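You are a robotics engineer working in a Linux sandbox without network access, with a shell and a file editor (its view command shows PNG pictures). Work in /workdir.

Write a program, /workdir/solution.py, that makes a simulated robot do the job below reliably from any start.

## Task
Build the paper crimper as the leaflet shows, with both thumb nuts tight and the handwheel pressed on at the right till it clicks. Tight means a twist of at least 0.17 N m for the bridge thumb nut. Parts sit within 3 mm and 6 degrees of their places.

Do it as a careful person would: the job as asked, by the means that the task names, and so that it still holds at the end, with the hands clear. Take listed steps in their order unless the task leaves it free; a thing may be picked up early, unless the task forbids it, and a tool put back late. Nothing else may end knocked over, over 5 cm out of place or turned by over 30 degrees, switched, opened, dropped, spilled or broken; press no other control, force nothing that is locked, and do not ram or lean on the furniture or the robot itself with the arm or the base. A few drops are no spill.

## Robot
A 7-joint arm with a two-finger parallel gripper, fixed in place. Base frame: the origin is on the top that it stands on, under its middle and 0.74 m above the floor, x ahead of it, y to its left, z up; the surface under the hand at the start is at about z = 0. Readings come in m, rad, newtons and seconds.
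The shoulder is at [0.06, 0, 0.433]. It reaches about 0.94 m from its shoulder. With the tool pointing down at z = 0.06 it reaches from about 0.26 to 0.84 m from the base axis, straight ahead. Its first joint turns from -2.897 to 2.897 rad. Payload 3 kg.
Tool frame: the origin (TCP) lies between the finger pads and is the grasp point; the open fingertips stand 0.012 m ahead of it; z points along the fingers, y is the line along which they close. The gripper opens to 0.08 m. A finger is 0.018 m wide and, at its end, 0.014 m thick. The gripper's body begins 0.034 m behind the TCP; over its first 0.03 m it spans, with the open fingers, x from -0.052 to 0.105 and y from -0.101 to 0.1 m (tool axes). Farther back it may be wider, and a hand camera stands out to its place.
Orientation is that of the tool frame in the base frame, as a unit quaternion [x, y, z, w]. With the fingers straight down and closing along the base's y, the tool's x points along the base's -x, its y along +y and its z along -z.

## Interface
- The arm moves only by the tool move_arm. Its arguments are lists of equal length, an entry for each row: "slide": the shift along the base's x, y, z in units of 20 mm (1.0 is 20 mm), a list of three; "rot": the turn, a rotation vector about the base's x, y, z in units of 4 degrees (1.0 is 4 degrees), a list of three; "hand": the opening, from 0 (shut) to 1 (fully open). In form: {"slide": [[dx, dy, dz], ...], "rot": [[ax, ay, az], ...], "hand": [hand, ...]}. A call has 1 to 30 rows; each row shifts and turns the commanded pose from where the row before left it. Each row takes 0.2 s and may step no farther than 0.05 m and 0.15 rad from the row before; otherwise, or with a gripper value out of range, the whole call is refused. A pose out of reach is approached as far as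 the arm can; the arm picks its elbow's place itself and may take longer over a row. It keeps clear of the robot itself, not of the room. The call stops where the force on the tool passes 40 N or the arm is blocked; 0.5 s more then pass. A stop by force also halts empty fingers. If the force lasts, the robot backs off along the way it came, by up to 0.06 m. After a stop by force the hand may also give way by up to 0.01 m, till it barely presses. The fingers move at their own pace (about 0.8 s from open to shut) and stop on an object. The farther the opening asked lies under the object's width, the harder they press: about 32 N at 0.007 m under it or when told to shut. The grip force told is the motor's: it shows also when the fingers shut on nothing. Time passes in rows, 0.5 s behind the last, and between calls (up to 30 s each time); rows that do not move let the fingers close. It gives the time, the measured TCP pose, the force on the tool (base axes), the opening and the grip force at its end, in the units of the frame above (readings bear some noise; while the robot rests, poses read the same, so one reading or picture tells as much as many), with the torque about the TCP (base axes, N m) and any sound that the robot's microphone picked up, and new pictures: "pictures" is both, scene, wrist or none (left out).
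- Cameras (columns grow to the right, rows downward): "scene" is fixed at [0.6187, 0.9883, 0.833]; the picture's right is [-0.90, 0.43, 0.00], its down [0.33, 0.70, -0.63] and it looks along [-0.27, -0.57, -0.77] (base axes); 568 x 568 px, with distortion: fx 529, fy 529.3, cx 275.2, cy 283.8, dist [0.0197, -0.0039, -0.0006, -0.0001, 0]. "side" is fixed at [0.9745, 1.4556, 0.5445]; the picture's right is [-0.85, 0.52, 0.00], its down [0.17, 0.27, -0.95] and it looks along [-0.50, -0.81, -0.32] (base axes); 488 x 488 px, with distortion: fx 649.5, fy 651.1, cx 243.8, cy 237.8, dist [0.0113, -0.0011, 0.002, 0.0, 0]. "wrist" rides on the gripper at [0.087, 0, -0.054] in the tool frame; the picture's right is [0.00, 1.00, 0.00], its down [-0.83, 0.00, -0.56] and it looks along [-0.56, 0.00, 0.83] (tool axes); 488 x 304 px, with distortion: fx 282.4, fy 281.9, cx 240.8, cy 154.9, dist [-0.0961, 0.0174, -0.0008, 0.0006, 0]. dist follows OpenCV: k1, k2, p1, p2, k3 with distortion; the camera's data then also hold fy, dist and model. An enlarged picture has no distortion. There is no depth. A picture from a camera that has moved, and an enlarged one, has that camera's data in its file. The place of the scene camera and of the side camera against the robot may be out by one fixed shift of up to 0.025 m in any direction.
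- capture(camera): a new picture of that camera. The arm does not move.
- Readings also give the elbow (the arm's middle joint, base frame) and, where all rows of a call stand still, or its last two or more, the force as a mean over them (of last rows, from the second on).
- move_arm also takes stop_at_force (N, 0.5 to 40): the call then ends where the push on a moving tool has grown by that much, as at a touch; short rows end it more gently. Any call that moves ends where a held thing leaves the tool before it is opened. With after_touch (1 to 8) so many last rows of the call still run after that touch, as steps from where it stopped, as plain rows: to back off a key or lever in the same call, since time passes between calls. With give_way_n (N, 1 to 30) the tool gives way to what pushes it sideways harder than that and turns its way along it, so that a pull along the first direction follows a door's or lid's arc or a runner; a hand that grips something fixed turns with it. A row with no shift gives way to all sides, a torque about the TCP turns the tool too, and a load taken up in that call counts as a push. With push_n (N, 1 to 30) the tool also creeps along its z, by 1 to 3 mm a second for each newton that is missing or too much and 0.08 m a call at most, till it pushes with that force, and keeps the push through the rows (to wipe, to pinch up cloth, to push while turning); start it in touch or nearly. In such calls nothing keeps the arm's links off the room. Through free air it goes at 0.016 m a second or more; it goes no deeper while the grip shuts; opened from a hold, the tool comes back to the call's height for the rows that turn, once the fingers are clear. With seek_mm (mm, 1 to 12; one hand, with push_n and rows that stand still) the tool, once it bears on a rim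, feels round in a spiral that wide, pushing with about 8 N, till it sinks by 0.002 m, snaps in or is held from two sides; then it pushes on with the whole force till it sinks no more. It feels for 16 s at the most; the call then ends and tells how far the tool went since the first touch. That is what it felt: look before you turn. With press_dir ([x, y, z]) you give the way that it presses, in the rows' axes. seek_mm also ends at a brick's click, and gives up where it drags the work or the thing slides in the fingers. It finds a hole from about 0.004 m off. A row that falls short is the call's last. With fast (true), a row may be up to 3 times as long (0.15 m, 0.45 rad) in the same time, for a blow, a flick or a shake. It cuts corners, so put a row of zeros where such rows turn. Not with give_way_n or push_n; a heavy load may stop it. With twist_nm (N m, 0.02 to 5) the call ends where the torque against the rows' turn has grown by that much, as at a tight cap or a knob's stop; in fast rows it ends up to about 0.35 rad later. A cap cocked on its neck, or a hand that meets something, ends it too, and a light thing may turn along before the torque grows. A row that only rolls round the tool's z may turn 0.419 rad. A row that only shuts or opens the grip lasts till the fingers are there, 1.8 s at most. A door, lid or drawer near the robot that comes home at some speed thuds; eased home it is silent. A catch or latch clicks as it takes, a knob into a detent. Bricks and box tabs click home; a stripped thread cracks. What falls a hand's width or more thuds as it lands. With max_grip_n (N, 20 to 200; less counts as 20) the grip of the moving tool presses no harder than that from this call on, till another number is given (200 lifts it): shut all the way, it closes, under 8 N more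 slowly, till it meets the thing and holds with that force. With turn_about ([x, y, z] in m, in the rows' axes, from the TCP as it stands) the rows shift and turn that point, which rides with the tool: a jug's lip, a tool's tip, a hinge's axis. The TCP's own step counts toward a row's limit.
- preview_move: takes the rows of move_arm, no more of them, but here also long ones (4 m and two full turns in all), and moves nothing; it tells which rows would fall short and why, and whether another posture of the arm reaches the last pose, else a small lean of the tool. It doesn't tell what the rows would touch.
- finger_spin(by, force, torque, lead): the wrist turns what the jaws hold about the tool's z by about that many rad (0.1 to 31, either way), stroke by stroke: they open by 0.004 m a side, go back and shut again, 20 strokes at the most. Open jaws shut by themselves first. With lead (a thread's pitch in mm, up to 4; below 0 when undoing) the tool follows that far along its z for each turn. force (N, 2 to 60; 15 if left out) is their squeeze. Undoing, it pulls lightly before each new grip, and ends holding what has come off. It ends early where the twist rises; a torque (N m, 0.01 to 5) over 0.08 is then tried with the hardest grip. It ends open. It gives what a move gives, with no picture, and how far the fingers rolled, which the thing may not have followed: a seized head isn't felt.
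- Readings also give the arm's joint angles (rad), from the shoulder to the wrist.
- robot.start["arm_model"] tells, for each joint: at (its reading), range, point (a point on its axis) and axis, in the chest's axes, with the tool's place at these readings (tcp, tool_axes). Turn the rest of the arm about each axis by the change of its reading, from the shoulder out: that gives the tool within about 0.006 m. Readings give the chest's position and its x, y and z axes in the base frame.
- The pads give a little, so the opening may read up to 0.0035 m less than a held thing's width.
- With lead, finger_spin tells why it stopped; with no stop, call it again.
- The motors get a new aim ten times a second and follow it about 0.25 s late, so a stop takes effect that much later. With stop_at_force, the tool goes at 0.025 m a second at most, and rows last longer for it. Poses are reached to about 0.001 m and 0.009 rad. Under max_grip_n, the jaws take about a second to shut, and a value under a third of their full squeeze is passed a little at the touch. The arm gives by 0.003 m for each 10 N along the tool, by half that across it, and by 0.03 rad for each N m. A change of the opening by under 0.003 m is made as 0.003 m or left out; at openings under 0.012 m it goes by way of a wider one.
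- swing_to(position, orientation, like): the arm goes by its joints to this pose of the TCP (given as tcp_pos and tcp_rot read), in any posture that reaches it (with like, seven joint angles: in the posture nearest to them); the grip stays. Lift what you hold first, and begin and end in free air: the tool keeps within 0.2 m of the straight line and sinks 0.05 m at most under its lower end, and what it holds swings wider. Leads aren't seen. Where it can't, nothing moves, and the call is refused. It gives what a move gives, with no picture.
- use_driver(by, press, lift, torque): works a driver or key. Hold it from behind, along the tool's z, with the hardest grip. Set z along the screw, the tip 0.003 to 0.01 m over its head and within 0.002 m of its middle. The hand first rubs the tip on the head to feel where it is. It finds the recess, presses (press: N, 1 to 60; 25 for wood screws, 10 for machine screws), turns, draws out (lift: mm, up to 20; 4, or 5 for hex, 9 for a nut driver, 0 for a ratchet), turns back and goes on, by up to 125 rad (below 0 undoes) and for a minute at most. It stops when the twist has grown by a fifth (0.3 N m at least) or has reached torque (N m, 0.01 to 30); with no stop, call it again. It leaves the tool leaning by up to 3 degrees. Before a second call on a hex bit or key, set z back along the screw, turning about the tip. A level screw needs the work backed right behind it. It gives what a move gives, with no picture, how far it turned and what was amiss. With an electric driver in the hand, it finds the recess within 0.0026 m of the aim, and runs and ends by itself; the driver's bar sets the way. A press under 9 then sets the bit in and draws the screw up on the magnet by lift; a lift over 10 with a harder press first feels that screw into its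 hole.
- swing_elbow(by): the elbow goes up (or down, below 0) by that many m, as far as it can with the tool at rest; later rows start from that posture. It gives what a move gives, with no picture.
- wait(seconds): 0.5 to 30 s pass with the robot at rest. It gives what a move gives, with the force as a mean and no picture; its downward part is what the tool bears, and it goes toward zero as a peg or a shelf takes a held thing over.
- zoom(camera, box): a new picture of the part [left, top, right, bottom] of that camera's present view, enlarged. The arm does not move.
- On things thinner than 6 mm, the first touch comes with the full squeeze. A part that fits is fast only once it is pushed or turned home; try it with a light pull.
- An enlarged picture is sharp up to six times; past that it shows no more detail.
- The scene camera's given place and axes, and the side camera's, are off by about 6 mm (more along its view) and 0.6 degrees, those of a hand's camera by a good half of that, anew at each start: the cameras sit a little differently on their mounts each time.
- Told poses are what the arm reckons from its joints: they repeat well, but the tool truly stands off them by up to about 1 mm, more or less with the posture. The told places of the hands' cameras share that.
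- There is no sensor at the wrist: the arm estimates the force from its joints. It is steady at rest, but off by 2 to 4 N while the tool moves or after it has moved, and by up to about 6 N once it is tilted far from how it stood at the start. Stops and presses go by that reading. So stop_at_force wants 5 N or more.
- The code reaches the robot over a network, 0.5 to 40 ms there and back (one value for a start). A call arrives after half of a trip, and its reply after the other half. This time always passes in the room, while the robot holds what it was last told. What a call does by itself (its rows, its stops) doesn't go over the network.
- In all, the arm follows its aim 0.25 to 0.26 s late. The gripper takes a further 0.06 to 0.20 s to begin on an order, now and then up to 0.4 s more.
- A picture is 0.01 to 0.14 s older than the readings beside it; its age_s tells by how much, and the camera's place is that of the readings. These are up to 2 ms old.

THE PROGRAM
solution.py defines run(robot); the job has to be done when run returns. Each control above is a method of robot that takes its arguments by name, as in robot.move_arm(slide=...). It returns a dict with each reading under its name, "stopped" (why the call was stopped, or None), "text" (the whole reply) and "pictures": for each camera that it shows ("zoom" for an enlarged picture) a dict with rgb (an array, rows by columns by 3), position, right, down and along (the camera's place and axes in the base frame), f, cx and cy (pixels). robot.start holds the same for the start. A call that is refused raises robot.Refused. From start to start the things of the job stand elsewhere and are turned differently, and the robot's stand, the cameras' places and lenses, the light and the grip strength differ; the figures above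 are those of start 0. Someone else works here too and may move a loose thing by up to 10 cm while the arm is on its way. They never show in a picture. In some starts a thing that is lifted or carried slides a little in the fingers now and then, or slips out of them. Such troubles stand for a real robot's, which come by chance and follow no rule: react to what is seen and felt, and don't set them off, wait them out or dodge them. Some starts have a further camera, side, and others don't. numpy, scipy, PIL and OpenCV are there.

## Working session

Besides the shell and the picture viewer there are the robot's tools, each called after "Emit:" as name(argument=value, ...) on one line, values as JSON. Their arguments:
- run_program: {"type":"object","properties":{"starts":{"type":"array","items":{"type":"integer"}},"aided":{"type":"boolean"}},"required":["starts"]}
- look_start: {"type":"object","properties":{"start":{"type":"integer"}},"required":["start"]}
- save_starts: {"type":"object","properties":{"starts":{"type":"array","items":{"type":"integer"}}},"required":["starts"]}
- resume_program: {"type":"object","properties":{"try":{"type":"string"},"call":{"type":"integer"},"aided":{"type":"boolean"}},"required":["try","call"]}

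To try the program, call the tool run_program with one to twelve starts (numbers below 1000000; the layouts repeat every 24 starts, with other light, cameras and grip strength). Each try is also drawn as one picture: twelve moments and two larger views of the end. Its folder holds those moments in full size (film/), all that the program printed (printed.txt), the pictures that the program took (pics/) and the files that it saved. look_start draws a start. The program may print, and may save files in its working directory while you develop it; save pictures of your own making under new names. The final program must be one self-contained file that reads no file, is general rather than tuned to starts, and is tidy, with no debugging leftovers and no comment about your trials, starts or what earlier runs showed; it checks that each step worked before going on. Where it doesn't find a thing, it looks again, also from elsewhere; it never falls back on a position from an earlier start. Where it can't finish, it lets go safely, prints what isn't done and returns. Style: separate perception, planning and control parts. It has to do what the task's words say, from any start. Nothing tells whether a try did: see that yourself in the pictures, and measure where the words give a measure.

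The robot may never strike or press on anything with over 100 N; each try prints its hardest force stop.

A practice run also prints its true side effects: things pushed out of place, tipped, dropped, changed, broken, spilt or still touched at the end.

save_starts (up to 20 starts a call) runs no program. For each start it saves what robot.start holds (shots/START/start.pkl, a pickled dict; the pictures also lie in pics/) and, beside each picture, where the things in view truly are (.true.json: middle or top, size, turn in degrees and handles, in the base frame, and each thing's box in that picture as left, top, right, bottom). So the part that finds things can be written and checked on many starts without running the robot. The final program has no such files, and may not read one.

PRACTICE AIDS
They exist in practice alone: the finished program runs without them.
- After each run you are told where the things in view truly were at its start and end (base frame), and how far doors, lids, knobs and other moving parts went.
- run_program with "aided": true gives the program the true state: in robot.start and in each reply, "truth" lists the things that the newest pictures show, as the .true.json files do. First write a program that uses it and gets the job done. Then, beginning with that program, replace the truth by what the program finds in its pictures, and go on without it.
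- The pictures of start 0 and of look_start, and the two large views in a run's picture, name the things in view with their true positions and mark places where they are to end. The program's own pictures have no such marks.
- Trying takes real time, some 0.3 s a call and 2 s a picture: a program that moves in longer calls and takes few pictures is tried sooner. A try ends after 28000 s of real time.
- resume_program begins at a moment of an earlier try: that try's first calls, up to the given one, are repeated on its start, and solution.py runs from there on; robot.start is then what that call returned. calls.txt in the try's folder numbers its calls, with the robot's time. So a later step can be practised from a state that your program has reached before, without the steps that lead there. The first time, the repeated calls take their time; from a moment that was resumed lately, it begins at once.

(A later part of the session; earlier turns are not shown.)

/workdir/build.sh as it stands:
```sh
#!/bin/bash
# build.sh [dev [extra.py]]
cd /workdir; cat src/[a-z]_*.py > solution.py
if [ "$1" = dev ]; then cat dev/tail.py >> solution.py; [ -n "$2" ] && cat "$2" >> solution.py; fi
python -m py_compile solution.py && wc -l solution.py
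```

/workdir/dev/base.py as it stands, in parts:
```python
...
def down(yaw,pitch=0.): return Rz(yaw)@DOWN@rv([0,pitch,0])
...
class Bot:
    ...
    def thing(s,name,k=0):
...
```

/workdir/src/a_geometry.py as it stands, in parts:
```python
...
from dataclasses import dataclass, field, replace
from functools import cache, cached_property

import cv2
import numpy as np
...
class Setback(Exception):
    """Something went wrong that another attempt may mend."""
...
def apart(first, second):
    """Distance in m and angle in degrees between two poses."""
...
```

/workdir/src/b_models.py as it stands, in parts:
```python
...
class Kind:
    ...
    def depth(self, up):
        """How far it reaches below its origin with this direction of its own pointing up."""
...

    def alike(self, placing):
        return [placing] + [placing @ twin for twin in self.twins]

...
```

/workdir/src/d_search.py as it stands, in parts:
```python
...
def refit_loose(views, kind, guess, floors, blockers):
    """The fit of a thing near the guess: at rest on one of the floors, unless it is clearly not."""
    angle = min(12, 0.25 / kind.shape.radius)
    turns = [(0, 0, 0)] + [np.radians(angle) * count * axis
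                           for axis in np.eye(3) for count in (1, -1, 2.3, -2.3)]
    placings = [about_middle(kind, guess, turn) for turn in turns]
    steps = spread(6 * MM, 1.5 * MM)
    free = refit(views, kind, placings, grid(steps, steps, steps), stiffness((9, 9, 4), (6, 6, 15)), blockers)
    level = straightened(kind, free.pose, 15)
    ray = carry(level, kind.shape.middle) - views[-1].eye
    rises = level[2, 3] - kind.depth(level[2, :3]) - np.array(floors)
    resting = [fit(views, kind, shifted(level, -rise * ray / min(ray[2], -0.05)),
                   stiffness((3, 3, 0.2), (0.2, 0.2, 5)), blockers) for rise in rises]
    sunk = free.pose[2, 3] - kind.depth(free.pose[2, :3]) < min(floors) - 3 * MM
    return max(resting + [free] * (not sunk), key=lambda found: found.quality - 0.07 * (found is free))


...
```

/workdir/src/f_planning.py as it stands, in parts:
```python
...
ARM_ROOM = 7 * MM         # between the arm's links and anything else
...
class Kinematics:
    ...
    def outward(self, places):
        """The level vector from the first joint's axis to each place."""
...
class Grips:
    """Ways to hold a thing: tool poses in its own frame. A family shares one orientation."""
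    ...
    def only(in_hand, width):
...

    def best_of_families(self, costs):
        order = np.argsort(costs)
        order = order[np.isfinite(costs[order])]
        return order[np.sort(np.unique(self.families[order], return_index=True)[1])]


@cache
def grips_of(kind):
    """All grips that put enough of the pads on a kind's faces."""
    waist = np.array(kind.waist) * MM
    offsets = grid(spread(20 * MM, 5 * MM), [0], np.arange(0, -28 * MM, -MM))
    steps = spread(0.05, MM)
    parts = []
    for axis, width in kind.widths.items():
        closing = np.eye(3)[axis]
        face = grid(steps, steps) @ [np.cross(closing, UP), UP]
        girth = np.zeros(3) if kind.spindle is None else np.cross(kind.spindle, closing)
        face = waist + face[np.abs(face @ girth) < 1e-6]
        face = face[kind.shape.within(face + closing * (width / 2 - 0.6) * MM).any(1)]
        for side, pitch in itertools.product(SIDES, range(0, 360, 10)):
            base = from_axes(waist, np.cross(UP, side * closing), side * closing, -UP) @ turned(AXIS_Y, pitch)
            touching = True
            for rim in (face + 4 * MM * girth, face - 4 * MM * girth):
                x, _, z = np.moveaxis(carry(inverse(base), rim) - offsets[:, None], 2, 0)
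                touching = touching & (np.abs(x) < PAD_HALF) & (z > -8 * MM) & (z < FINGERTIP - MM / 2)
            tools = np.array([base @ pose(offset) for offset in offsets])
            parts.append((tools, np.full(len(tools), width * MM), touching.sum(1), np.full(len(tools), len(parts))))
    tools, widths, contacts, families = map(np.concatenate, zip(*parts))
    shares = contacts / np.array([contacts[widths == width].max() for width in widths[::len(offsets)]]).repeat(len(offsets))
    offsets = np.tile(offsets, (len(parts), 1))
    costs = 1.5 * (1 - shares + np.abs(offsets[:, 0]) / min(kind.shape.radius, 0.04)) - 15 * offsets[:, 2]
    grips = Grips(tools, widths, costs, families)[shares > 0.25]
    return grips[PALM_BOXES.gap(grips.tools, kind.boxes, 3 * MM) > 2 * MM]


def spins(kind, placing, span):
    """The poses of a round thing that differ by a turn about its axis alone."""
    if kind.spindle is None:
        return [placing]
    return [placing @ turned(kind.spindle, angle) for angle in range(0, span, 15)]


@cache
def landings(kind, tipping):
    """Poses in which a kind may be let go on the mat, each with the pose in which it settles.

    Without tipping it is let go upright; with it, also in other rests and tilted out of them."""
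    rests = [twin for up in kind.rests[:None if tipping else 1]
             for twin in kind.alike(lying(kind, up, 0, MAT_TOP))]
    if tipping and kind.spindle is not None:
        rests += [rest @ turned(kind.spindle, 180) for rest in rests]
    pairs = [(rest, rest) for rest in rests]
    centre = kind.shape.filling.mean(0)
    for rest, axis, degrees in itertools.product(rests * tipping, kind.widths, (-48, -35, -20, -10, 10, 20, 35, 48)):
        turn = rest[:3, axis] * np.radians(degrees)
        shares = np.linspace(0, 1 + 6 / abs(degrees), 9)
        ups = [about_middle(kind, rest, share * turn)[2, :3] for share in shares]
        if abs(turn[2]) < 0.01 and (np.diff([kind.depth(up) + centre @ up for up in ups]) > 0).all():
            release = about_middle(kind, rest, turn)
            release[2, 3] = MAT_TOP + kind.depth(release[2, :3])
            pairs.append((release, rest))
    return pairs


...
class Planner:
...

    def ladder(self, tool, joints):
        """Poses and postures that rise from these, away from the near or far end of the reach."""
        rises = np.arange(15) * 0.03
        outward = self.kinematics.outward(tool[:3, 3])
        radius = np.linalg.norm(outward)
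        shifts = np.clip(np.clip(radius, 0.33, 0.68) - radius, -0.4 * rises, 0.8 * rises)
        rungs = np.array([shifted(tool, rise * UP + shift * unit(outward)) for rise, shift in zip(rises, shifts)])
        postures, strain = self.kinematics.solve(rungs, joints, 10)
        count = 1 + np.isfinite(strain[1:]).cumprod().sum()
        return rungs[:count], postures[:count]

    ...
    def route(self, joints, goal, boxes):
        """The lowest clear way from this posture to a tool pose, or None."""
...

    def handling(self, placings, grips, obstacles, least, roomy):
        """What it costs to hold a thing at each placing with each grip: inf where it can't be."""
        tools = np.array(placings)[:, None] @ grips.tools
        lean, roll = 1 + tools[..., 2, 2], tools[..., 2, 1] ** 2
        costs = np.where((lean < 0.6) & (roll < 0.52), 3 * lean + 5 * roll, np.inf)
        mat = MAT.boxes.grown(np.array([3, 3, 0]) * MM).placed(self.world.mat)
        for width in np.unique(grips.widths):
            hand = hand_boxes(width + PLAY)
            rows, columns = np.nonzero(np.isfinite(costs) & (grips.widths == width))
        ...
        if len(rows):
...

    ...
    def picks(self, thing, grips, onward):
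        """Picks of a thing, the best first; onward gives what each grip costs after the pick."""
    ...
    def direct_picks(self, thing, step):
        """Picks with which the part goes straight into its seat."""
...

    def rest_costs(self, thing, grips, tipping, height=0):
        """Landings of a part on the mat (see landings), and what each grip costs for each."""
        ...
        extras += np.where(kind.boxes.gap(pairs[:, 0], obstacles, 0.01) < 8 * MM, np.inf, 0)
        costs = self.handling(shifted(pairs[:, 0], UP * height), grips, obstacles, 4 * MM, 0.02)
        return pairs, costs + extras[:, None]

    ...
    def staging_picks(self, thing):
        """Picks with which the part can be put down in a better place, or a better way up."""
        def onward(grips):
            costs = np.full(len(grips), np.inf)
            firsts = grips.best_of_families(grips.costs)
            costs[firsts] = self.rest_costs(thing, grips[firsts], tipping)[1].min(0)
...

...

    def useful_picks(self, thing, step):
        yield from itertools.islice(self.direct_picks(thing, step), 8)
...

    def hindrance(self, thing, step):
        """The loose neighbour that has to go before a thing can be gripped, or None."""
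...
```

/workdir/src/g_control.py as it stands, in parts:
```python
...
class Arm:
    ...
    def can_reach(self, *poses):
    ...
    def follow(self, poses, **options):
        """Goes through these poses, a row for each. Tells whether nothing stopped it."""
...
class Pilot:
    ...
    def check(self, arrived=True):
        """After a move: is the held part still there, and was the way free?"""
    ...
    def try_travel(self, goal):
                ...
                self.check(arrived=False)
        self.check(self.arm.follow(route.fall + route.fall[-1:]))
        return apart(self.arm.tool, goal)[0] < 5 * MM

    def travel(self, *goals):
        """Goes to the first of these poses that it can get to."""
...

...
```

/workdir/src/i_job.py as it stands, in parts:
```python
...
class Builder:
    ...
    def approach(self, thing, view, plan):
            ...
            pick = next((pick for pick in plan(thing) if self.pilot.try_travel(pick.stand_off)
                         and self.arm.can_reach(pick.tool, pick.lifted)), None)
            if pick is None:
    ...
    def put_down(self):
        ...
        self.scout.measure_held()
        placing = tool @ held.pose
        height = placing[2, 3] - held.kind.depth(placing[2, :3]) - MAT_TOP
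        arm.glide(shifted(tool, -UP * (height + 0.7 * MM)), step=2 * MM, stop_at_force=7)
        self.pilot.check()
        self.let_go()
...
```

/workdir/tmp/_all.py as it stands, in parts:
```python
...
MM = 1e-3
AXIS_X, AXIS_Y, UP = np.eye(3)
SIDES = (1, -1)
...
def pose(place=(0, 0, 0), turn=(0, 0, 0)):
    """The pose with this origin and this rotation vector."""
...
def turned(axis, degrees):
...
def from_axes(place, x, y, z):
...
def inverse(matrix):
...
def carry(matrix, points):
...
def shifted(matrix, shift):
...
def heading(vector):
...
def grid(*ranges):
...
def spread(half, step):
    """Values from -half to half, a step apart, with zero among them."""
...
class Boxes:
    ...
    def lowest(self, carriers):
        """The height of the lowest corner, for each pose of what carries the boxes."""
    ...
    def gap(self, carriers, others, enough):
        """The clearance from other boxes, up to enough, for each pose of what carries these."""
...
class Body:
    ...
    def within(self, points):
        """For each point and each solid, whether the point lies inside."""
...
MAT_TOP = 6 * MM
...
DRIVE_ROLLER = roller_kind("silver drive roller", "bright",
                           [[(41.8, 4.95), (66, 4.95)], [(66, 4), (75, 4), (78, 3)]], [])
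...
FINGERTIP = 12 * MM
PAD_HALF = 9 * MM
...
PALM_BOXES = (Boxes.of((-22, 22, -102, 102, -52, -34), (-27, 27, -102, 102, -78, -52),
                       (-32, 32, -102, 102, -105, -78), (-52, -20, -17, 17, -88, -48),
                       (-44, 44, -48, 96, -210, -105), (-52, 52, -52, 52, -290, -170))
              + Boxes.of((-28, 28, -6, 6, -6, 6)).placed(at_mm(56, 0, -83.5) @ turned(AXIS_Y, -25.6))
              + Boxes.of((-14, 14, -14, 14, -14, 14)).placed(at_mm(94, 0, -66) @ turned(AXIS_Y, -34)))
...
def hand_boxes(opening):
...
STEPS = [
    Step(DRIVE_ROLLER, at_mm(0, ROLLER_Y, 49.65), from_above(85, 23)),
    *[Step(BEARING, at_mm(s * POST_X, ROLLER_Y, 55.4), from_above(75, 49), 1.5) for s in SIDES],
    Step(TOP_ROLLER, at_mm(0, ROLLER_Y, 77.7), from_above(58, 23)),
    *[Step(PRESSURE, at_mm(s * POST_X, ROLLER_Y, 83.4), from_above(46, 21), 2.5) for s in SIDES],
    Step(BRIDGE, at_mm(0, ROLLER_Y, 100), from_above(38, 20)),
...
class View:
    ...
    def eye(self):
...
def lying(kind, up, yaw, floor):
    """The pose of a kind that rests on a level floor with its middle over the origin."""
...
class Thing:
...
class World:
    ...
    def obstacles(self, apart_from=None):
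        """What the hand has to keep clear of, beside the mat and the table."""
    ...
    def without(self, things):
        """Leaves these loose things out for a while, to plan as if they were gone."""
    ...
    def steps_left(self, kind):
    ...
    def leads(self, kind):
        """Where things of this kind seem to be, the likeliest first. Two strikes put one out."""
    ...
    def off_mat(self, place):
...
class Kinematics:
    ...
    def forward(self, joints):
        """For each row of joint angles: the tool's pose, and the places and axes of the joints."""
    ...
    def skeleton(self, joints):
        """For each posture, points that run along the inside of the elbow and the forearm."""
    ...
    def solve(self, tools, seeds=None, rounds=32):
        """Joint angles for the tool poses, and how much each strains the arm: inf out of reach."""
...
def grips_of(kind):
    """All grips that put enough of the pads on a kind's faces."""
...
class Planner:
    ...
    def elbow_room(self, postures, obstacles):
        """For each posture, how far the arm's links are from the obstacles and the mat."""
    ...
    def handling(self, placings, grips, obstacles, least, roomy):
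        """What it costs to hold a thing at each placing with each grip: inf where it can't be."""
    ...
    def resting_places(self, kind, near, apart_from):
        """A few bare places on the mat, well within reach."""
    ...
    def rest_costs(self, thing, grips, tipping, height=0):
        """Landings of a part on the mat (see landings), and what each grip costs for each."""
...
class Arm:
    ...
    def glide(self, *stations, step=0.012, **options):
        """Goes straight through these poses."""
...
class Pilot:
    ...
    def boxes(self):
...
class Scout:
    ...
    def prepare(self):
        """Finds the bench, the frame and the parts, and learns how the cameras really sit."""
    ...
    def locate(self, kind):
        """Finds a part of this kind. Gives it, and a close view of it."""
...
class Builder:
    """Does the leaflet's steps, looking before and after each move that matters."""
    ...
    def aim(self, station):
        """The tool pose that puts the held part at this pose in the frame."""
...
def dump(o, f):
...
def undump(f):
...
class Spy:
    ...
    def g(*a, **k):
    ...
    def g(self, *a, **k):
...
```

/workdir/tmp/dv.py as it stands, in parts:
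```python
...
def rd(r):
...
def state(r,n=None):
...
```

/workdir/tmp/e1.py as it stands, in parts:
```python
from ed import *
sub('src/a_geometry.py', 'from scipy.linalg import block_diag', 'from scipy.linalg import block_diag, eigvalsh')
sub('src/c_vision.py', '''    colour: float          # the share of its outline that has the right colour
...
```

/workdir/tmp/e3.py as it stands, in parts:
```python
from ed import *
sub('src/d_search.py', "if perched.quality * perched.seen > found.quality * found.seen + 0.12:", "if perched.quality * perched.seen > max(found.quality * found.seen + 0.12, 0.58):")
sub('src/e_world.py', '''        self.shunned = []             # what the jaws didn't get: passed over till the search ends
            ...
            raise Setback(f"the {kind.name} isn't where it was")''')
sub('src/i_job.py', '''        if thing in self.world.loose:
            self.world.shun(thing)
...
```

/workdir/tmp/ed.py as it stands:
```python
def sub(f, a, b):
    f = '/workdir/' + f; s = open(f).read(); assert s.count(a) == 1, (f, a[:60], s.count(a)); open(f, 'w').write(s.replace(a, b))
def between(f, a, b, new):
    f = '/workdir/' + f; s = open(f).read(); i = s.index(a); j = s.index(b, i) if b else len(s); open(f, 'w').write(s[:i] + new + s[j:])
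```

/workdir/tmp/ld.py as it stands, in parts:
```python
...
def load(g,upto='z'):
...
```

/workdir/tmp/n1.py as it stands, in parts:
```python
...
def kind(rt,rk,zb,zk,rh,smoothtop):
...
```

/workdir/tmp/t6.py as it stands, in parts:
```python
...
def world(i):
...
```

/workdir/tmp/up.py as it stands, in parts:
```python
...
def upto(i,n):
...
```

View /workdir/tmp/a.png

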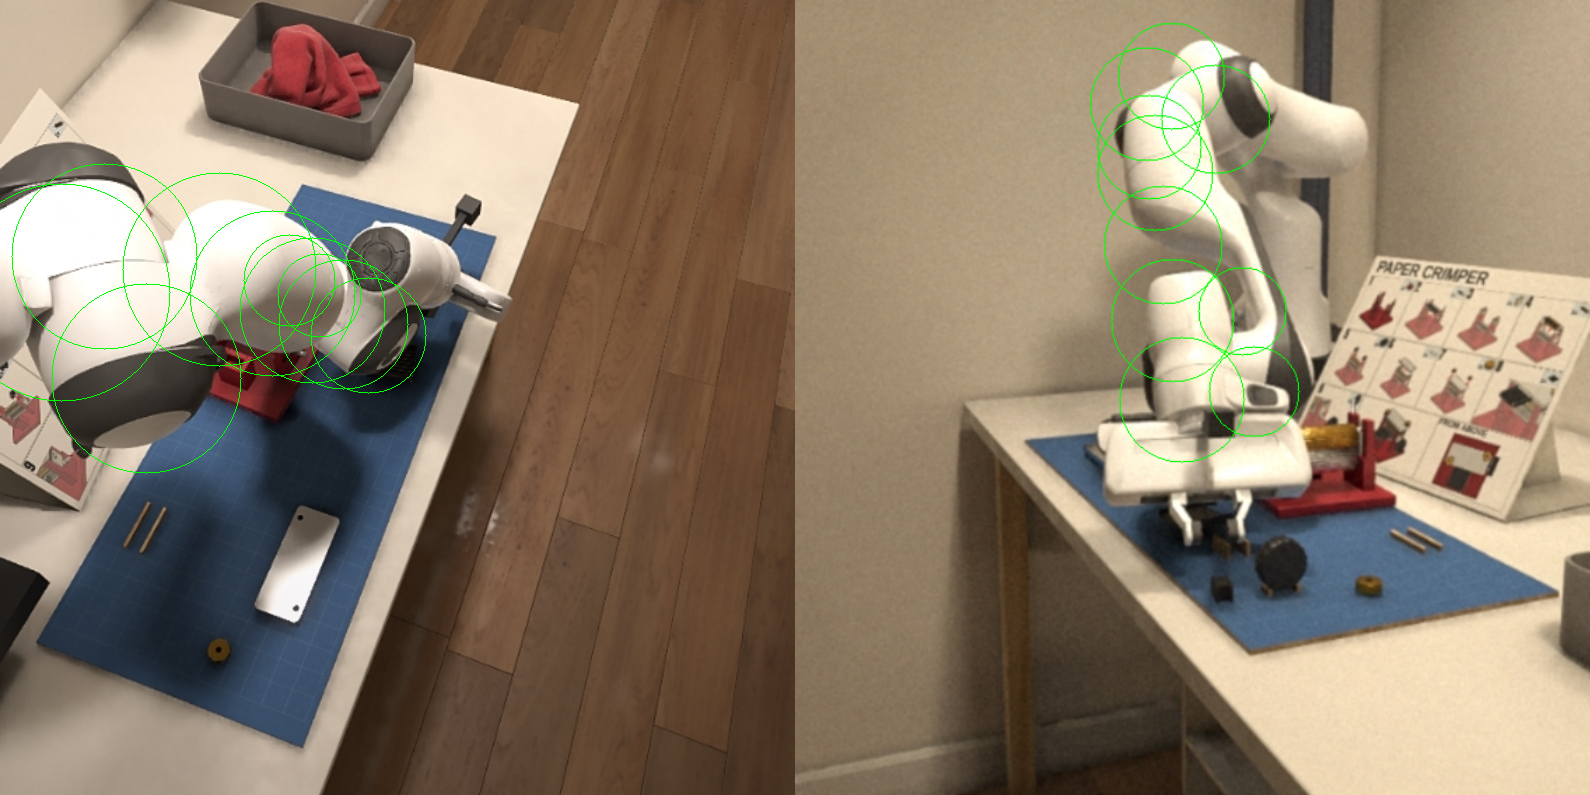

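```bash
cd /workdir/tmp; cat > a2.py <<'EOF'
from dv import *
np.set_printoptions(precision=3,suppress=True,linewidth=160)
b,_,_=state((31,3),185); K=b.planner.kinematics; ob=b.world.obstacles()
L=pickle.load(open(rd((31,3))+'/log.pkl','rb'))
for n in range(177,186):
    name,kw,o=L[n-1]
    if isinstance(o,dict) and 'joint angles' in o:
        q=np.array([o['joint angles']]); T=K.forward(q)[0]; p=K.solve(T)[0]
        print(n,name,q[0],'room',b.planner.elbow_room(q,ob),'plan',p[0],b.planner.elbow_room(p,ob))
# statistics of how far the true skeleton is from the planned one, near the bench
E=[]
for d in sorted(glob.glob('../runs/031_*')):
    L=pickle.load(open(d+'/log.pkl','rb'))
    q=np.array([o['joint angles'] for name,kw,o in L if name=='move_arm' and isinstance(o,dict) and o['tcp_pos'][2]<0.13])
    T=K.forward(q)[0]; p,s=K.solve(T); ok=np.isfinite(s)
    e=np.linalg.norm(K.skeleton(q)-K.skeleton(p),axis=2)[ok]; E.append(e); print(d[-8:],np.percentile(e[:,-1],[50,90,100])*1e3,np.percentile(e[:,7],[50,90,100])*1e3,np.percentile(e[:,3],[50,90,100])*1e3)
EOF
python a2.py
```

```text
177 move_arm [-0.742  1.15   0.197  1.093  0.213  0.85   1.635] room [0.188] plan [-0.756  1.152  0.219  1.094  0.186  0.848  1.646] [0.188]
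178 swing_to [-0.976  1.     0.367  1.773 -0.464 -0.201 -3.306] room [0.071] plan [-0.984  0.997  0.422  1.798 -0.192 -0.204 -3.578] [0.068]
179 move_arm [-0.946  1.206  0.363  1.55  -0.496 -0.176 -3.321] room [0.012] plan [-0.943  1.199  0.402  1.578 -0.238 -0.182 -3.578] [0.026]
182 move_arm [-0.944  1.206  0.363  1.55  -0.496 -0.176 -3.321] room [0.011] plan [-0.941  1.199  0.402  1.578 -0.238 -0.182 -3.578] [0.026]
183 move_arm [-0.935  1.262  0.374  1.473 -0.499 -0.152 -3.328] room [0.002] plan [-0.924  1.251  0.403  1.501 -0.242 -0.161 -3.578] [0.017]
184 move_arm [-0.935  1.264  0.374  1.471 -0.499 -0.152 -3.33 ] room [0.001] plan [-0.924  1.253  0.402  1.499 -0.244 -0.161 -3.578] [0.017]
185 move_arm [-0.946  1.208  0.358  1.553 -0.506 -0.183 -3.311] room [0.01] plan [-0.945  1.201  0.401  1.583 -0.24  -0.189 -3.578] [0.023]
1_start0 [ 2.01   6.93  90.899] [ 1.501  5.126 67.238] [ 3.488  9.355 56.328]
_start10 [ 2.577  6.216 16.947] [ 1.906  4.598 12.536] [ 3.351 11.994 29.831]
_start11 [ 1.456  5.671 14.825] [ 1.077  4.195 10.966] [ 1.75   4.074 19.258]
1_start3 [  2.602  10.775 182.831] [  1.925   7.97  135.239] [  3.843  11.895 235.394]
1_start4 [ 2.092  5.358 14.413] [ 1.547  3.963 10.661] [ 3.573  9.369 22.785]
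1_start6 [ 2.003  7.54  32.527] [ 1.481  5.577 24.06 ] [ 2.627 10.611 44.726]
1_start7 [ 1.663 14.834 67.731] [ 1.23  10.972 50.1  ] [ 2.231 12.117 54.323]
1_start8 [ 2.337  6.268 37.857] [ 1.728  4.637 28.002] [ 2.551  8.236 82.168]
```

```bash
cd /workdir/tmp; cat > a3.py <<'EOF'
from dv import *
np.set_printoptions(precision=3,suppress=True,linewidth=160)
for d in sorted(glob.glob('../runs/031_*')):
    o=[]
    for f in sorted(glob.glob(d+'/state_*.pkl'),key=lambda f:int(f.split('_')[-1][:-4])):
        b,name,a=undump(f)
        if name=='enter':
            K=b.planner.kinematics; q=K.solve(b.aim(a[1])[None],b.arm.joints,10)[0]
            o.append(round(b.planner.elbow_room(q,b.world.obstacles())[0]*1e3))
    print(d[-8:],o)
EOF
python a3.py
```

```text
1_start0 [86, 115, 117, 115, 127, 139, 144, 157, 147, 112, 104, 104, 112, 95]
_start10 [91, 130, 116, 116, 153, 139, 144, 161, 149, 115, 99]
_start11 [91, 111, 129, 116, 138, 151, 139, 159, 163, 97, 84]
1_start3 [89, 124, 112, 89, 112, 144, 56, 127, 159, 91, 99, 97]
1_start4 [91, 124, 132, 119, 135, 120, 139, 148, 163, 85, 89]
1_start6 [104, 125, 130, 115, 111, 148, 138, 105, 160, 101, 57]
1_start7 [83, 93, 117, 113, 98, 145, 136, 117, 149, 107, 88]
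1_start8 [83, 114, 122, 113, 137, 141, 137, 155, 163, 110, 96]
```

```bash
cd /workdir/tmp && cat > e4.py <<'EOF'
from ed import *
sub('src/f_planning.py', '''    def ladder(self, tool, joints):''', '''    def has_room(self, joints, tools):
        """Whether the arm's links stay clear when the tool goes on from this posture."""
        postures = self.kinematics.solve(np.array(tools), joints, 10)[0]
        return self.elbow_room(postures, self.world.obstacles()).min() > ARM_ROOM

    def ladder(self, tool, joints):''')
sub('src/g_control.py', '''        self.check(self.arm.follow(route.fall + route.fall[-1:]))
''', '''        if route.fall and not self.planner.has_room(self.arm.joints, route.fall):
            return False
        self.check(self.arm.follow(route.fall + route.fall[-1:]))
''')
sub('src/g_control.py', '''    def travel(self, *goals):''', '''    def can_go_on(self, *poses):
        """Whether the arm can go through these poses, from the posture that it has come to."""
        return self.planner.has_room(self.arm.joints, poses) and self.arm.can_reach(*poses)

    def travel(self, *goals):''')
sub('src/i_job.py', 'and self.arm.can_reach(pick.tool, pick.lifted)), None)', 'and self.pilot.can_go_on(pick.tool, pick.lifted)), None)')
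EOF
python e4.py; cd ..; ./dt 32 27 200 | sed -n '/#187/,/#201/p' | grep -v loose; sed -n 187,197p runs/032_start27/calls.txt; ./dt 32 24 200 | grep -v "loose\|frame q\|held" | sed -n '/DROP feed/,$p' | head -30
```

```text
#187 t338 put_down 
  #188 [70] held block q0.96 (s0.93 c0.99 v0.94 e82) d-0.0 -0.7 0.5 -1.7 0.5 0.1
  #193 [71] held block q0.93 (s0.92 c0.84 v0.94 e89) d-0.3 0.6 -0.3 -0.2 0.1 -0.0
Setback: there is no clear way.
#196 t353 do ===== 2 white bearing block
187 338.4 s move_arm
188 338.5 s zoom
189 340.4 s move_arm
190 342.3 s swing_to
191 344.1 s swing_to
192 345.3 s move_arm
193 345.3 s zoom
194 350.1 s move_arm
195 351.2 s move_arm
196 352.6 s move_arm
197 353.9 s move_arm
DROP feed plate at [0.412 0.655 0.17 ] share 0 v0.01
  #489 move_arm {} z0.17 f[2.3, -0.2, -0.2] w0.0719  None heard: thud
Setback: the feed plate has left the jaws.
#491 t1106 do ===== 9 feed plate
#491 t1106 survey 
  #500 ID16 feed plate q0.60 up[-0. -0. -1.] hd26 truth off [ 1. -1. -1.] tilt 180 yaw -154.0
Setback: the feed plate can't be gripped.
#500 t1114 do ===== 9 feed plate
  #503 ID17 feed plate q0.57 up[-0. -0. -1.] hd26 truth off [ 1. -1. -1.] tilt 180 yaw -154.0
Setback: the feed plate can't be gripped.
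#503 t1130 do ===== 9 feed plate
  #505 ID18 feed plate q0.65 up[-0. -0. -1.] hd26 truth off [ 1. -0. -1.] tilt 180 yaw -154.0
Setback: the feed plate can't be gripped.
#505 t1146 do ===== 9 feed plate
  #507 ID19 feed plate q0.64 up[-0. -0. -1.] hd26 truth off [ 1. -0. -1.] tilt 180 yaw -154.0
Setback: the feed plate can't be gripped.
#507 t1161 do ===== 9 feed plate
  #509 ID20 feed plate q0.63 up[-0. -0. -1.] hd26 truth off [ 1. -1. -1.] tilt 180 yaw -154.0
Setback: the feed plate can't be gripped.
#509 t1176 do ===== 9 feed plate
  #511 ID21 feed plate q0.64 up[-0. -0. -1.] hd26 truth off [ 1. -1. -1.] tilt 180 yaw -154.0
Setback: the feed plate can't be gripped.
#511 t1191 do ===== 9 feed plate
  #513 ID22 feed plate q0.63 up[-0. -0. -1.] hd26 truth off [ 1. -1. -1.] tilt 180 yaw -154.0
Setback: the feed plate can't be gripped.
#513 t1206 do ===== 9 feed plate
  #515 ID23 feed plate q0.62 up[-0. -0. -1.] hd26 truth off [ 1. -0. -1.] tilt 180 yaw -154.0
Setback: the feed plate can't be gripped.
#515 t1220 do ===== 9 feed plate
  #517 ID24 feed plate q0.66 up[-0. -0. -1.] hd26 truth off [ 1. -1. -1.] tilt 180 yaw -154.0
```

```bash
cd /workdir/tmp && cat > e5.py <<'EOF'
from ed import *
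sub('src/f_planning.py', '''    def best_of_families(self, costs):
        order = np.argsort(costs)
        order = order[np.isfinite(costs[order])]
        return order[np.sort(np.unique(self.families[order], return_index=True)[1])]
''', '''    def best_of_families(self, costs, cell=np.inf):
        """The cheapest grip of each family, or of each family in each cell of the thing."""
        order = np.argsort(costs)
        order = order[np.isfinite(costs[order])]
        groups = np.column_stack([self.families, np.rint(self.tools[:, :3, 3] / cell) + 0.0])
        return order[np.sort(np.unique(groups[order], axis=0, return_index=True)[1])]
''')
sub('src/f_planning.py', 'firsts = grips.best_of_families(grips.costs)', 'firsts = grips.best_of_families(grips.costs, 0.018 if tipping else np.inf)')
sub('src/f_planning.py', '''    for rest, axis, degrees in itertools.product(rests * tipping, kind.widths, (-48, -35, -20, -10, 10, 20, 35, 48)):
''', '''    tilts = np.outer(SIDES, (10, 20, 35, 48, 62, 78)).ravel()
    for rest, axis, degrees in itertools.product(rests * tipping, kind.widths, tilts):
''')
EOF
python e5.py; cat > mc.py <<'EOF'
from up import *
from multiprocessing import Pool
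def case(j):
    seed,n,rest=j; rng=np.random.default_rng(seed); i=int(rng.integers(12)); s,W,P=upto(i,n); st=STEPS[n]; k=st.kind; th=W.leads(k)[0]
    for _ in range(100):
        up=k.rests[rest]; p=th.middle+np.r_[rng.normal(size=2)*SIG,0]; p[2]=0
        T=shifted(lying(k,up,rng.uniform(0,360),MAT_TOP if W.off_mat(p)<0 else 0),p)
        ob=W.obstacles(th)
        if k.boxes.gap(T[None],ob,.01)[0]>0 and W.off_mat(p)<0.05: break
    th.pose=T; t0=time.time()
    r='direct' if any(P.direct_picks(th,st)) else 'stage' if any(P.staging_picks(th)) else 'hinder' if P.hindrance(th,st) else 'NONE'
    return k.name,rest,r,i,seed,np.round(th.middle,2),round(np.linalg.norm(P.kinematics.outward(th.middle)),2),round(time.time()-t0)
SIG=0.05
if __name__=='__main__':
  from collections import Counter
  jobs=[(s,n,r) for n,r in eval(sys.argv[1]) for s in range(int(sys.argv[2]))]
  with Pool(2) as p: R=p.map(case,jobs,1)
  for key in dict.fromkeys(r[:2] for r in R):
    rr=[r for r in R if r[:2]==key]; print(key,dict(Counter(r[2] for r in rr)),'t',np.mean([r[-1] for r in rr]),max(r[-1] for r in rr))
    for r in rr:
        if r[2]=='NONE': print('    ',r[3:])
EOF
time python mc.py "[(9,2),(9,1),(6,1)]" 12
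```

```text
('feed plate', 2) {'NONE': 7, 'stage': 5} t 5.166666666666667 14
     (10, 0, array([0.34, 0.79, 0.01]), np.float64(0.84), 1)
     (5, 1, array([0.76, 0.15, 0.02]), np.float64(0.71), 13)
     (8, 4, array([0.44, 0.29, 0.01]), np.float64(0.48), 5)
     (8, 5, array([0.38, 0.19, 0.02]), np.float64(0.38), 7)
     (5, 6, array([0.65, 0.12, 0.02]), np.float64(0.6), 14)
     (8, 8, array([0.38, 0.14, 0.02]), np.float64(0.35), 7)
     (1, 11, array([ 0.88, -0.21,  0.01]), np.float64(0.85), 0)
('feed plate', 1) {'direct': 11, 'NONE': 1} t 0.5 1
     (1, 11, array([ 0.88, -0.21,  0.01]), np.float64(0.85), 0)
('silver bridge', 1) {'NONE': 10, 'stage': 2} t 1.0833333333333333 3
     (10, 0, array([0.4 , 0.23, 0.01]), np.float64(0.41), 3)
     (5, 1, array([ 0.47, -0.05,  0.01]), np.float64(0.41), 1)
     (10, 2, array([0.49, 0.26, 0.  ]), np.float64(0.5), 0)
     (8, 4, array([ 0.44, -0.15,  0.01]), np.float64(0.41), 0)
     (8, 5, array([ 0.49, -0.06,  0.01]), np.float64(0.44), 0)
     (5, 6, array([ 0.36, -0.08,  0.01]), np.float64(0.31), 0)
     (11, 7, array([ 0.22, -0.4 ,  0.01]), np.float64(0.43), 1)
     (8, 8, array([ 0.37, -0.14,  0.01]), np.float64(0.34), 0)
     (5, 9, array([ 0.44, -0.15,  0.01]), np.float64(0.41), 0)
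     (1, 11, array([ 0.34, -0.34,  0.01]), np.float64(0.44), 3)
real	0m53.910s
user	1m40.115s
sys	0m4.926s
```

```bash
cd /workdir/tmp && cat > mc2.py <<'EOF'
from mc import *
def setup(j):
    seed,n,rest=j; rng=np.random.default_rng(seed); i=int(rng.integers(12)); s,W,P=upto(i,n); st=STEPS[n]; k=st.kind; th=W.leads(k)[0]
    for _ in range(100):
        up=k.rests[rest]; p=th.middle+np.r_[rng.normal(size=2)*SIG,0]; p[2]=0
        T=shifted(lying(k,up,rng.uniform(0,360),MAT_TOP if W.off_mat(p)<0 else 0),p)
        if k.boxes.gap(T[None],W.obstacles(th),.01)[0]>0 and W.off_mat(p)<0.05: break
    th.pose=T; return W,P,st,th
if __name__=='__main__':
 for j in eval(sys.argv[1]):
    W,P,st,th=setup(j); k=th.kind; g=grips_of(k)
    c=P.handling([th.pose],g,W.obstacles(th),1.5*MM,8*MM)[0]; ok=np.isfinite(c)
    T=th.pose@g.tools[ok]; print(j,'pickable',ok.sum(),sorted(set(np.round(np.degrees(np.arcsin(T[:,2,0]))).astype(int).tolist())))
    if not ok.any(): continue
    gg=g[ok]; pairs,cc=P.rest_costs(th,gg,True)
    tilt=np.array([k.tilt(p[1]) for p in pairs]); rel=np.array([k.tilt(p[0]) for p in pairs])
    for key in sorted(set(zip(np.round(tilt).tolist(),np.round(rel).tolist()))):
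        m=(np.round(tilt)==key[0])&(np.round(rel)==key[1]); print('   ',key,np.isfinite(cc[m]).any(0).sum(),round(cc[m].min(),1))
EOF
python mc2.py "[(1,9,2),(4,9,2),(1,6,1),(4,6,1),(0,6,1)]"
```

```text
(1, 9, 2) pickable 118 [-20, -10, 0, 10, 20]
    (0.0, 0.0) 0 inf
    (0.0, 10.0) 0 inf
    (0.0, 20.0) 0 inf
    (0.0, 48.0) 0 inf
    (0.0, 62.0) 0 inf
    (0.0, 78.0) 0 inf
    (32.0, 32.0) 0 inf
    (32.0, 42.0) 0 inf
    (32.0, 52.0) 0 inf
    (32.0, 67.0) 0 inf
    (32.0, 80.0) 0 inf
    (32.0, 94.0) 0 inf
    (180.0, 118.0) 92 12.9
    (180.0, 132.0) 118 11.8
    (180.0, 145.0) 118 10.9
    (180.0, 160.0) 118 10.0
    (180.0, 170.0) 118 9.5
    (180.0, 180.0) 110 9.0
(4, 9, 2) pickable 47 [-20, -10, 0, 10, 20, 30, 40]
    (0.0, 0.0) 0 inf
    (0.0, 10.0) 0 inf
    (0.0, 20.0) 0 inf
    (0.0, 48.0) 0 inf
    (0.0, 62.0) 0 inf
    (0.0, 78.0) 0 inf
    (32.0, 32.0) 0 inf
    (32.0, 42.0) 0 inf
    (32.0, 52.0) 0 inf
    (32.0, 67.0) 0 inf
    (32.0, 80.0) 0 inf
    (32.0, 94.0) 0 inf
    (180.0, 118.0) 16 12.3
    (180.0, 132.0) 46 11.4
    (180.0, 145.0) 47 10.8
    (180.0, 160.0) 47 10.0
    (180.0, 170.0) 47 9.5
    (180.0, 180.0) 10 9.0
(1, 6, 1) pickable 0 []
(4, 6, 1) pickable 0 []
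(0, 6, 1) pickable 18 [0]
    (0.0, 0.0) 0 inf
    (0.0, 10.0) 0 inf
    (0.0, 20.0) 0 inf
    (0.0, 35.0) 0 inf
    (0.0, 48.0) 0 inf
    (0.0, 62.0) 0 inf
    (0.0, 78.0) 0 inf
    (180.0, 102.0) 0 inf
    (180.0, 118.0) 18 13.8
    (180.0, 132.0) 18 12.4
    (180.0, 145.0) 18 11.3
    (180.0, 160.0) 18 10.2
    (180.0, 170.0) 18 9.5
    (180.0, 180.0) 18 9.3
```

```bash
cd /workdir/tmp && cat > e6.py <<'EOF'
from ed import *
between('src/f_planning.py', '@cache\ndef grips_of', 'def spins(', '''def gripped_face(kind, axis):
    """Points, a millimetre apart, where a pad may touch a kind, and the way round a curved face."""
    closing, steps = np.eye(3)[axis], spread(0.05, MM)
    face = grid(steps, steps) @ [np.cross(closing, UP), UP]
    girth = np.zeros(3) if kind.spindle is None else np.cross(kind.spindle, closing)
    face = np.array(kind.waist) * MM + face[np.abs(face @ girth) < 1e-6]
    return face[kind.shape.within(face + closing * (kind.widths[axis] / 2 - 0.6) * MM).any(1)], girth


@cache
def grips_of(kind):
    """All grips that put enough of the pads on a kind's faces."""
    offsets = grid(spread(20 * MM, 5 * MM), [0], np.arange(0, -28 * MM, -MM))
    shifts = np.array([pose(offset) for offset in offsets])
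    off_centre = 1.5 * np.abs(offsets[:, 0]) / min(kind.shape.radius, 0.04) - 15 * offsets[:, 2]
    tools, widths, shares = [], [], []
    for axis, width in kind.widths.items():
        face, girth = gripped_face(kind, axis)
        contacts = []
        for closing, pitch in itertools.product(np.outer(SIDES, np.eye(3)[axis]), range(0, 360, 10)):
            base = from_axes(np.array(kind.waist) * MM, np.cross(UP, closing), closing, -UP)
            base = base @ turned(AXIS_Y, pitch)
            rims = carry(inverse(base), face + 4 * MM * np.outer(SIDES, girth)[:, None])
            x, _, z = np.moveaxis(rims - offsets[:, None, None], 3, 0)
            on_pad = (np.abs(x) < PAD_HALF) & (z > -8 * MM) & (z < FINGERTIP - MM / 2)
            contacts.extend(on_pad.all(1).sum(1))
            tools.extend(base @ shifts)
        widths += [width * MM] * len(contacts)
        shares.extend(np.divide(contacts, max(contacts)))
    shares, families = np.array(shares), np.arange(len(tools)) // len(offsets)
    costs = 1.5 * (1 - shares) + 3 * (shares <= 0.25) + np.resize(off_centre, len(tools))
    grips = Grips(np.array(tools), np.array(widths), costs, families)[shares > 0.14]
    return grips[PALM_BOXES.gap(grips.tools, kind.boxes, 3 * MM) > 2 * MM]


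''')
sub('src/f_planning.py', 'def handling(self, placings, grips, obstacles, least, roomy):', 'def handling(self, placings, grips, obstacles, least, roomy, most_lean=0.6):')
sub('src/f_planning.py', '(lean < 0.6) &', '(lean < most_lean) &')
sub('src/f_planning.py', 'grips, obstacles, 4 * MM, 0.02)', 'grips, obstacles, 4 * MM, 0.02,\n                              0.9 if tipping else 0.6)')
EOF
python e6.py;  time python mc.py "[(9,2),(6,1),(6,0)]" 12
```

```text
('feed plate', 2) {'NONE': 7, 'stage': 5} t 7.833333333333333 22
     (10, 0, array([0.34, 0.79, 0.01]), np.float64(0.84), 2)
     (5, 1, array([0.76, 0.15, 0.02]), np.float64(0.71), 22)
     (8, 4, array([0.44, 0.29, 0.01]), np.float64(0.48), 9)
     (8, 5, array([0.38, 0.19, 0.02]), np.float64(0.38), 11)
     (5, 6, array([0.65, 0.12, 0.02]), np.float64(0.6), 20)
     (8, 8, array([0.38, 0.14, 0.02]), np.float64(0.35), 10)
     (1, 11, array([ 0.88, -0.21,  0.01]), np.float64(0.85), 0)
('silver bridge', 1) {'NONE': 9, 'stage': 3} t 3.4166666666666665 9
     (10, 0, array([0.4 , 0.23, 0.01]), np.float64(0.41), 9)
     (5, 1, array([ 0.47, -0.05,  0.01]), np.float64(0.41), 3)
     (10, 2, array([0.49, 0.26, 0.  ]), np.float64(0.5), 0)
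     (8, 4, array([ 0.44, -0.15,  0.01]), np.float64(0.41), 3)
     (8, 5, array([ 0.49, -0.06,  0.01]), np.float64(0.44), 0)
     (5, 6, array([ 0.36, -0.08,  0.01]), np.float64(0.31), 3)
     (11, 7, array([ 0.22, -0.4 ,  0.01]), np.float64(0.43), 4)
     (8, 8, array([ 0.37, -0.14,  0.01]), np.float64(0.34), 3)
     (5, 9, array([ 0.44, -0.15,  0.01]), np.float64(0.41), 3)
('silver bridge', 0) {'direct': 10, 'NONE': 2} t 0.0 0
     (10, 2, array([0.49, 0.26, 0.  ]), np.float64(0.5), 0)
     (8, 5, array([ 0.49, -0.06,  0.01]), np.float64(0.44), 0)
real	1m20.700s
user	2m30.912s
sys	0m7.898s
```

```bash
cd /workdir/tmp && python mc2.py "[(1,9,2),(4,9,2),(4,6,1),(0,6,1)]" | grep -v " 0 inf\|(180"; cat > mc3.py <<'EOF'
from mc2 import *
W,P,st,th=setup((4,9,2)); k=th.kind; g=grips_of(k)
c=P.handling([th.pose],g,W.obstacles(th),1.5*MM,8*MM)[0]; gg=g[np.isfinite(c)]
pairs,cc=P.rest_costs(th,gg,True)
sel=[i for i,p in enumerate(pairs) if abs(k.tilt(p[0])-80)<1 and k.tilt(p[1])<40]
T=pairs[sel,0][:,None]@gg.tools; lean=np.degrees(np.arccos(-T[...,2,2])); ok=(lean<84)&(T[...,2,1]**2<.5)
H=T[ok]; low=hand_boxes(0.066).lowest(H); print(len(H)); 
for l in sorted(set(np.round(lean[ok]))):
    for up in (1,-1):
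        m=(np.round(lean[ok])==l)&(np.sign(H[:,2,0])==up)
        if m.any(): print(l,up,m.sum(),'low',low[m].max(),'z',H[m,2,3].max(),'reach',np.isfinite(P.kinematics.solve(H[m])[1]).mean())
print(W.bare.shape, P.resting_places(k,th.middle,th))
EOF
python mc3.py
```

```text
(1, 9, 2) pickable 234 [-20, -10, 0, 10, 20, 30, 60]
    (0.0, 78.0) 4 6.9
    (32.0, 80.0) 3 5.1
    (32.0, 94.0) 14 5.4
(4, 9, 2) pickable 72 [-20, -10, 0, 10, 20, 30, 40]
(4, 6, 1) pickable 18 [0]
(0, 6, 1) pickable 60 [-10, 0, 10]
496
60.0 -1 80 low -0.03796873022274813 z 0.025790897026200493 reach 0.5625
70.0 -1 96 low -0.05851413735539997 z 0.024580465323884772 reach 0.5520833333333334
80.0 1 160 low -0.014731499865941324 z 0.028340720331226955 reach 0.5625
80.0 -1 160 low -0.07156407032388169 z 0.028340720331226955 reach 0.4375
(2306, 3) [array([0.59, 0.26, 0.  ]), array([0.37, 0.02, 0.  ]), array([0.51, 0.25, 0.  ])]
```

```bash
cd /workdir/tmp && cat > e7.py <<'EOF'
from ed import *
between('src/f_planning.py', '    def rest_costs(', '    def useful_picks(', '''    def rest_costs(self, thing, grips, tipping, drop):
        """Landings of a part on the mat (see landings), and what each grip costs for each."""
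        kind, pairs, extras = thing.kind, [], []
        places = self.resting_places(kind, thing.middle, thing)[:2 if tipping else 3]
        for rank, place in enumerate(places):
            for yaw, (release, rest) in itertools.product(range(0, 360, 45 if tipping else 30),
                                                          landings(kind, tipping)):
                pairs.append(pose(place) @ turned(UP, yaw) @ [shifted(release, UP * drop), rest])
                extras.append(0.4 * rank + kind.tilt(rest) / 20 + apart(release, rest)[1] / 20)
        if not pairs:
            raise Setback("no bare place is seen on the mat")
        pairs, obstacles = np.array(pairs), self.world.obstacles(thing)
        gaps = np.minimum(*[kind.boxes.gap(pairs[:, end], obstacles, 0.01) for end in (0, 1)])
        costs = self.handling(pairs[:, 0], grips, obstacles, 4 * MM, 0.02, 1.1 if tipping else 0.6)
        return pairs, costs + np.where(gaps < 8 * MM, np.inf, extras)[:, None]

    def restings(self, thing, in_hand, width, style):
        """The best few landings of a held part."""
        pairs, costs = self.rest_costs(thing, Grips.only(in_hand, width), *style)
        return pairs[np.argsort(costs[:, 0])[:min(np.isfinite(costs).sum(), 8)]]

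    def useful_restings(self, thing, in_hand, width, style):
        """Landings after which a held part is more upright or can be gripped for its seat."""
        kind, step = thing.kind, self.world.steps_left(thing.kind)[0]
        for release, rest in self.restings(thing, in_hand, width, style):
            with self.world.without([thing]):
                useful = (kind.tilt(rest) < kind.tilt(thing.pose) - 25
                          or any(self.direct_picks(Thing(kind, rest), step)))
            if useful:
                yield release, rest

    def ways_to_put_down(self, thing, in_hand, width):
        """The useful landings of a held part, and then the others."""
        for choose, style in itertools.product((self.useful_restings, self.restings), STYLES):
            yield from choose(thing, in_hand, width, style)

    def moving_picks(self, thing, style=STYLES[1]):
        """Picks with which the part can be put down elsewhere."""
        def onward(grips):
            costs = np.full(len(grips), np.inf)
            firsts = grips.best_of_families(grips.costs, 0.018 if style.tipping else np.inf)
            costs[firsts] = self.rest_costs(thing, grips[firsts], *style)[1].min(0)
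            return costs

        return itertools.islice(self.picks(thing, grips_of(thing.kind), onward), 6)

    def staging_picks(self, thing):
        """Picks with which the part can be put down in a better place, or a better way up."""
        for style in STYLES:
            for pick in self.moving_picks(thing, style):
                if any(self.useful_restings(thing, pick.in_hand, pick.width, style)):
                    yield pick

''')
sub('src/f_planning.py', '''@cache
def landings(''', '''class Style(NamedTuple):
    """A way to put a part down."""
    tipping: bool             # whether it may be let go other than upright
    drop: float               # from how high it may be let go


STYLES = [Style(False, 0), Style(True, 0), Style(True, 0.025)]


@cache
def landings(''')
sub('src/a_geometry.py', 'from functools import cache, cached_property\n', 'from functools import cache, cached_property\nfrom typing import NamedTuple\n')
sub('src/i_job.py', '''        placing = tool @ held.pose
        height = placing[2, 3] - held.kind.depth(placing[2, :3]) - MAT_TOP
        arm.glide(shifted(tool, -UP * (height + 0.7 * MM)), step=2 * MM, stop_at_force=7)
''', '''        height = held.kind.foot(tool @ held.pose) - held.kind.foot(release)
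        arm.glide(shifted(tool, -UP * (height + 0.7 * MM)), step=2 * MM, stop_at_force=7)
''')
sub('src/b_models.py', '''    def alike(self, placing):''', '''    def foot(self, placing):
        """The height of its lowest point."""
        return placing[2, 3] - self.depth(placing[2, :3])

    def alike(self, placing):''')
sub('src/d_search.py', 'rises = level[2, 3] - kind.depth(level[2, :3]) - np.array(floors)', 'rises = kind.foot(level) - np.array(floors)')
sub('src/d_search.py', 'sunk = free.pose[2, 3] - kind.depth(free.pose[2, :3]) < min(floors) - 3 * MM', 'sunk = kind.foot(free.pose) < min(floors) - 3 * MM')
sub('tmp/mc.py', "else 'NONE'", "else 'move' if any(P.moving_picks(th)) else 'NONE'")
EOF
python e7.py;  time python mc.py "[(9,2),(6,1)]" 12; python t6.py 9
```

```text
('feed plate', 2) {'NONE': 2, 'stage': 10} t 8.833333333333334 20
     (10, 0, array([0.34, 0.79, 0.01]), np.float64(0.84), 1)
     (1, 11, array([ 0.88, -0.21,  0.01]), np.float64(0.85), 1)
('silver bridge', 1) {'stage': 5, 'move': 5, 'NONE': 2} t 5.166666666666667 8
     (10, 2, array([0.49, 0.26, 0.  ]), np.float64(0.5), 1)
     (8, 5, array([ 0.49, -0.06,  0.01]), np.float64(0.44), 0)
9 | driv r0.11 STAGE NONE t1 | bear r0.19 p20 r0 w16 [ 5 17] c6.8 t1 | bear r0.54 p0 r0 w16 [ 0 13] c2.3 t1 | top r0.49 p0 r0 w28 [0 0] c0.9 t3 | pres r0.32 p0 r0 w16 [ 0 14] c3.8 t1 | pres r0.63 p10 r0 w16 [ 0 15] c2.2 t1 | brid r0.55 p10 r0 w54 [0 4] c1.3 t1 | nut r0.58 p0 r0 w24 [0 7] c1.0 t1 | nut r0.24 STAGE p-10 r0 w24 [0 8] c2.6 t1 | plat r0.39 STAGE p10 r0 w60 [0 0] c0.5 t3 | hand r0.30 p20 r0 w50 [0 0] c3.2 t1
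real	1m40.397s
user	3m1.822s
sys	0m12.967s
```

```bash
cd /workdir && cat > dev/prep.py <<'EOF'
def DEV(robot):
    b = Builder(robot); b.scout.prepare()
    th, view = b.scout.locate(DRIVE_ROLLER)
    dump((b, 'x', (th, view)), f'state_{robot.n}.pkl'); print('at', robot.n, th.middle, heading(th.pose[:3, 0]))
EOF
./build.sh dev dev/prep.py
```

```text
2691 solution.py
```

Emit:
run_program(starts=[9], aided=true)

```text
start 9: the program ran to its end; ended at 73 s after 24 calls; force stops 0; side effects: none; picture: runs/035_start9/film.png
truly, at the start (base frame, m): paper crimper frame middle [0.242, -0.256, 0.064], turned -167.0 degrees; silver drive roller middle [0.17, -0.028, 0.024], turned -11.0 degrees; gold top roller middle [0.174, -0.476, 0.024], turned 1.0 degrees; white bearing block middle [0.442, -0.376, 0.02], turned -149.0 degrees; black pressure block middle [0.301, -0.577, 0.014], turned 119.0 degrees; white bearing block middle [0.187, -0.139, 0.02], turned -128.0 degrees; black pressure block middle [0.359, 0.112, 0.014], turned 81.0 degrees; silver bridge middle [0.364, -0.454, 0.017], turned 91.0 degrees; black feed plate middle [0.403, -0.194, 0.019], turned 37.0 degrees; bridge thumb nut middle [0.292, -0.532, 0.012], turned -155.0 degrees; bridge thumb nut middle [0.301, 0.028, 0.012], turned -140.0 degrees; black handwheel middle [0.359, 0.022, 0.034], turned -91.0 degrees; paper crimper leaflet middle [-0.035, -0.367, 0.133], turned 94.0 degrees; blue project board middle [0.282, -0.255, 0.011], turned 91.0 degrees
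truly, at the end (base frame, m): paper crimper frame middle [0.242, -0.256, 0.064], turned -167.0 degrees; silver drive roller middle [0.17, -0.028, 0.024], turned -11.0 degrees; gold top roller middle [0.174, -0.476, 0.024], turned 1.0 degrees; white bearing block middle [0.442, -0.376, 0.02], turned -149.0 degrees; black pressure block middle [0.301, -0.577, 0.014], turned 119.0 degrees; white bearing block middle [0.187, -0.139, 0.02], turned -128.0 degrees; black pressure block middle [0.359, 0.112, 0.014], turned 81.0 degrees; silver bridge middle [0.364, -0.454, 0.017], turned 91.0 degrees; black feed plate middle [0.403, -0.194, 0.019], turned 37.0 degrees; bridge thumb nut middle [0.292, -0.532, 0.012], turned -155.0 degrees; bridge thumb nut middle [0.301, 0.028, 0.012], turned -140.0 degrees; black handwheel middle [0.359, 0.022, 0.034], turned -91.0 degrees; blue project board middle [0.282, -0.255, 0.011], turned 91.0 degrees; paper crimper leaflet middle [-0.035, -0.367, 0.133], turned 94.0 degrees
at 24 [ 0.16944123 -0.0275039   0.0237193 ] 90.46655130407223
calls 24 sim 72.7 cpu 77 wall 117
```

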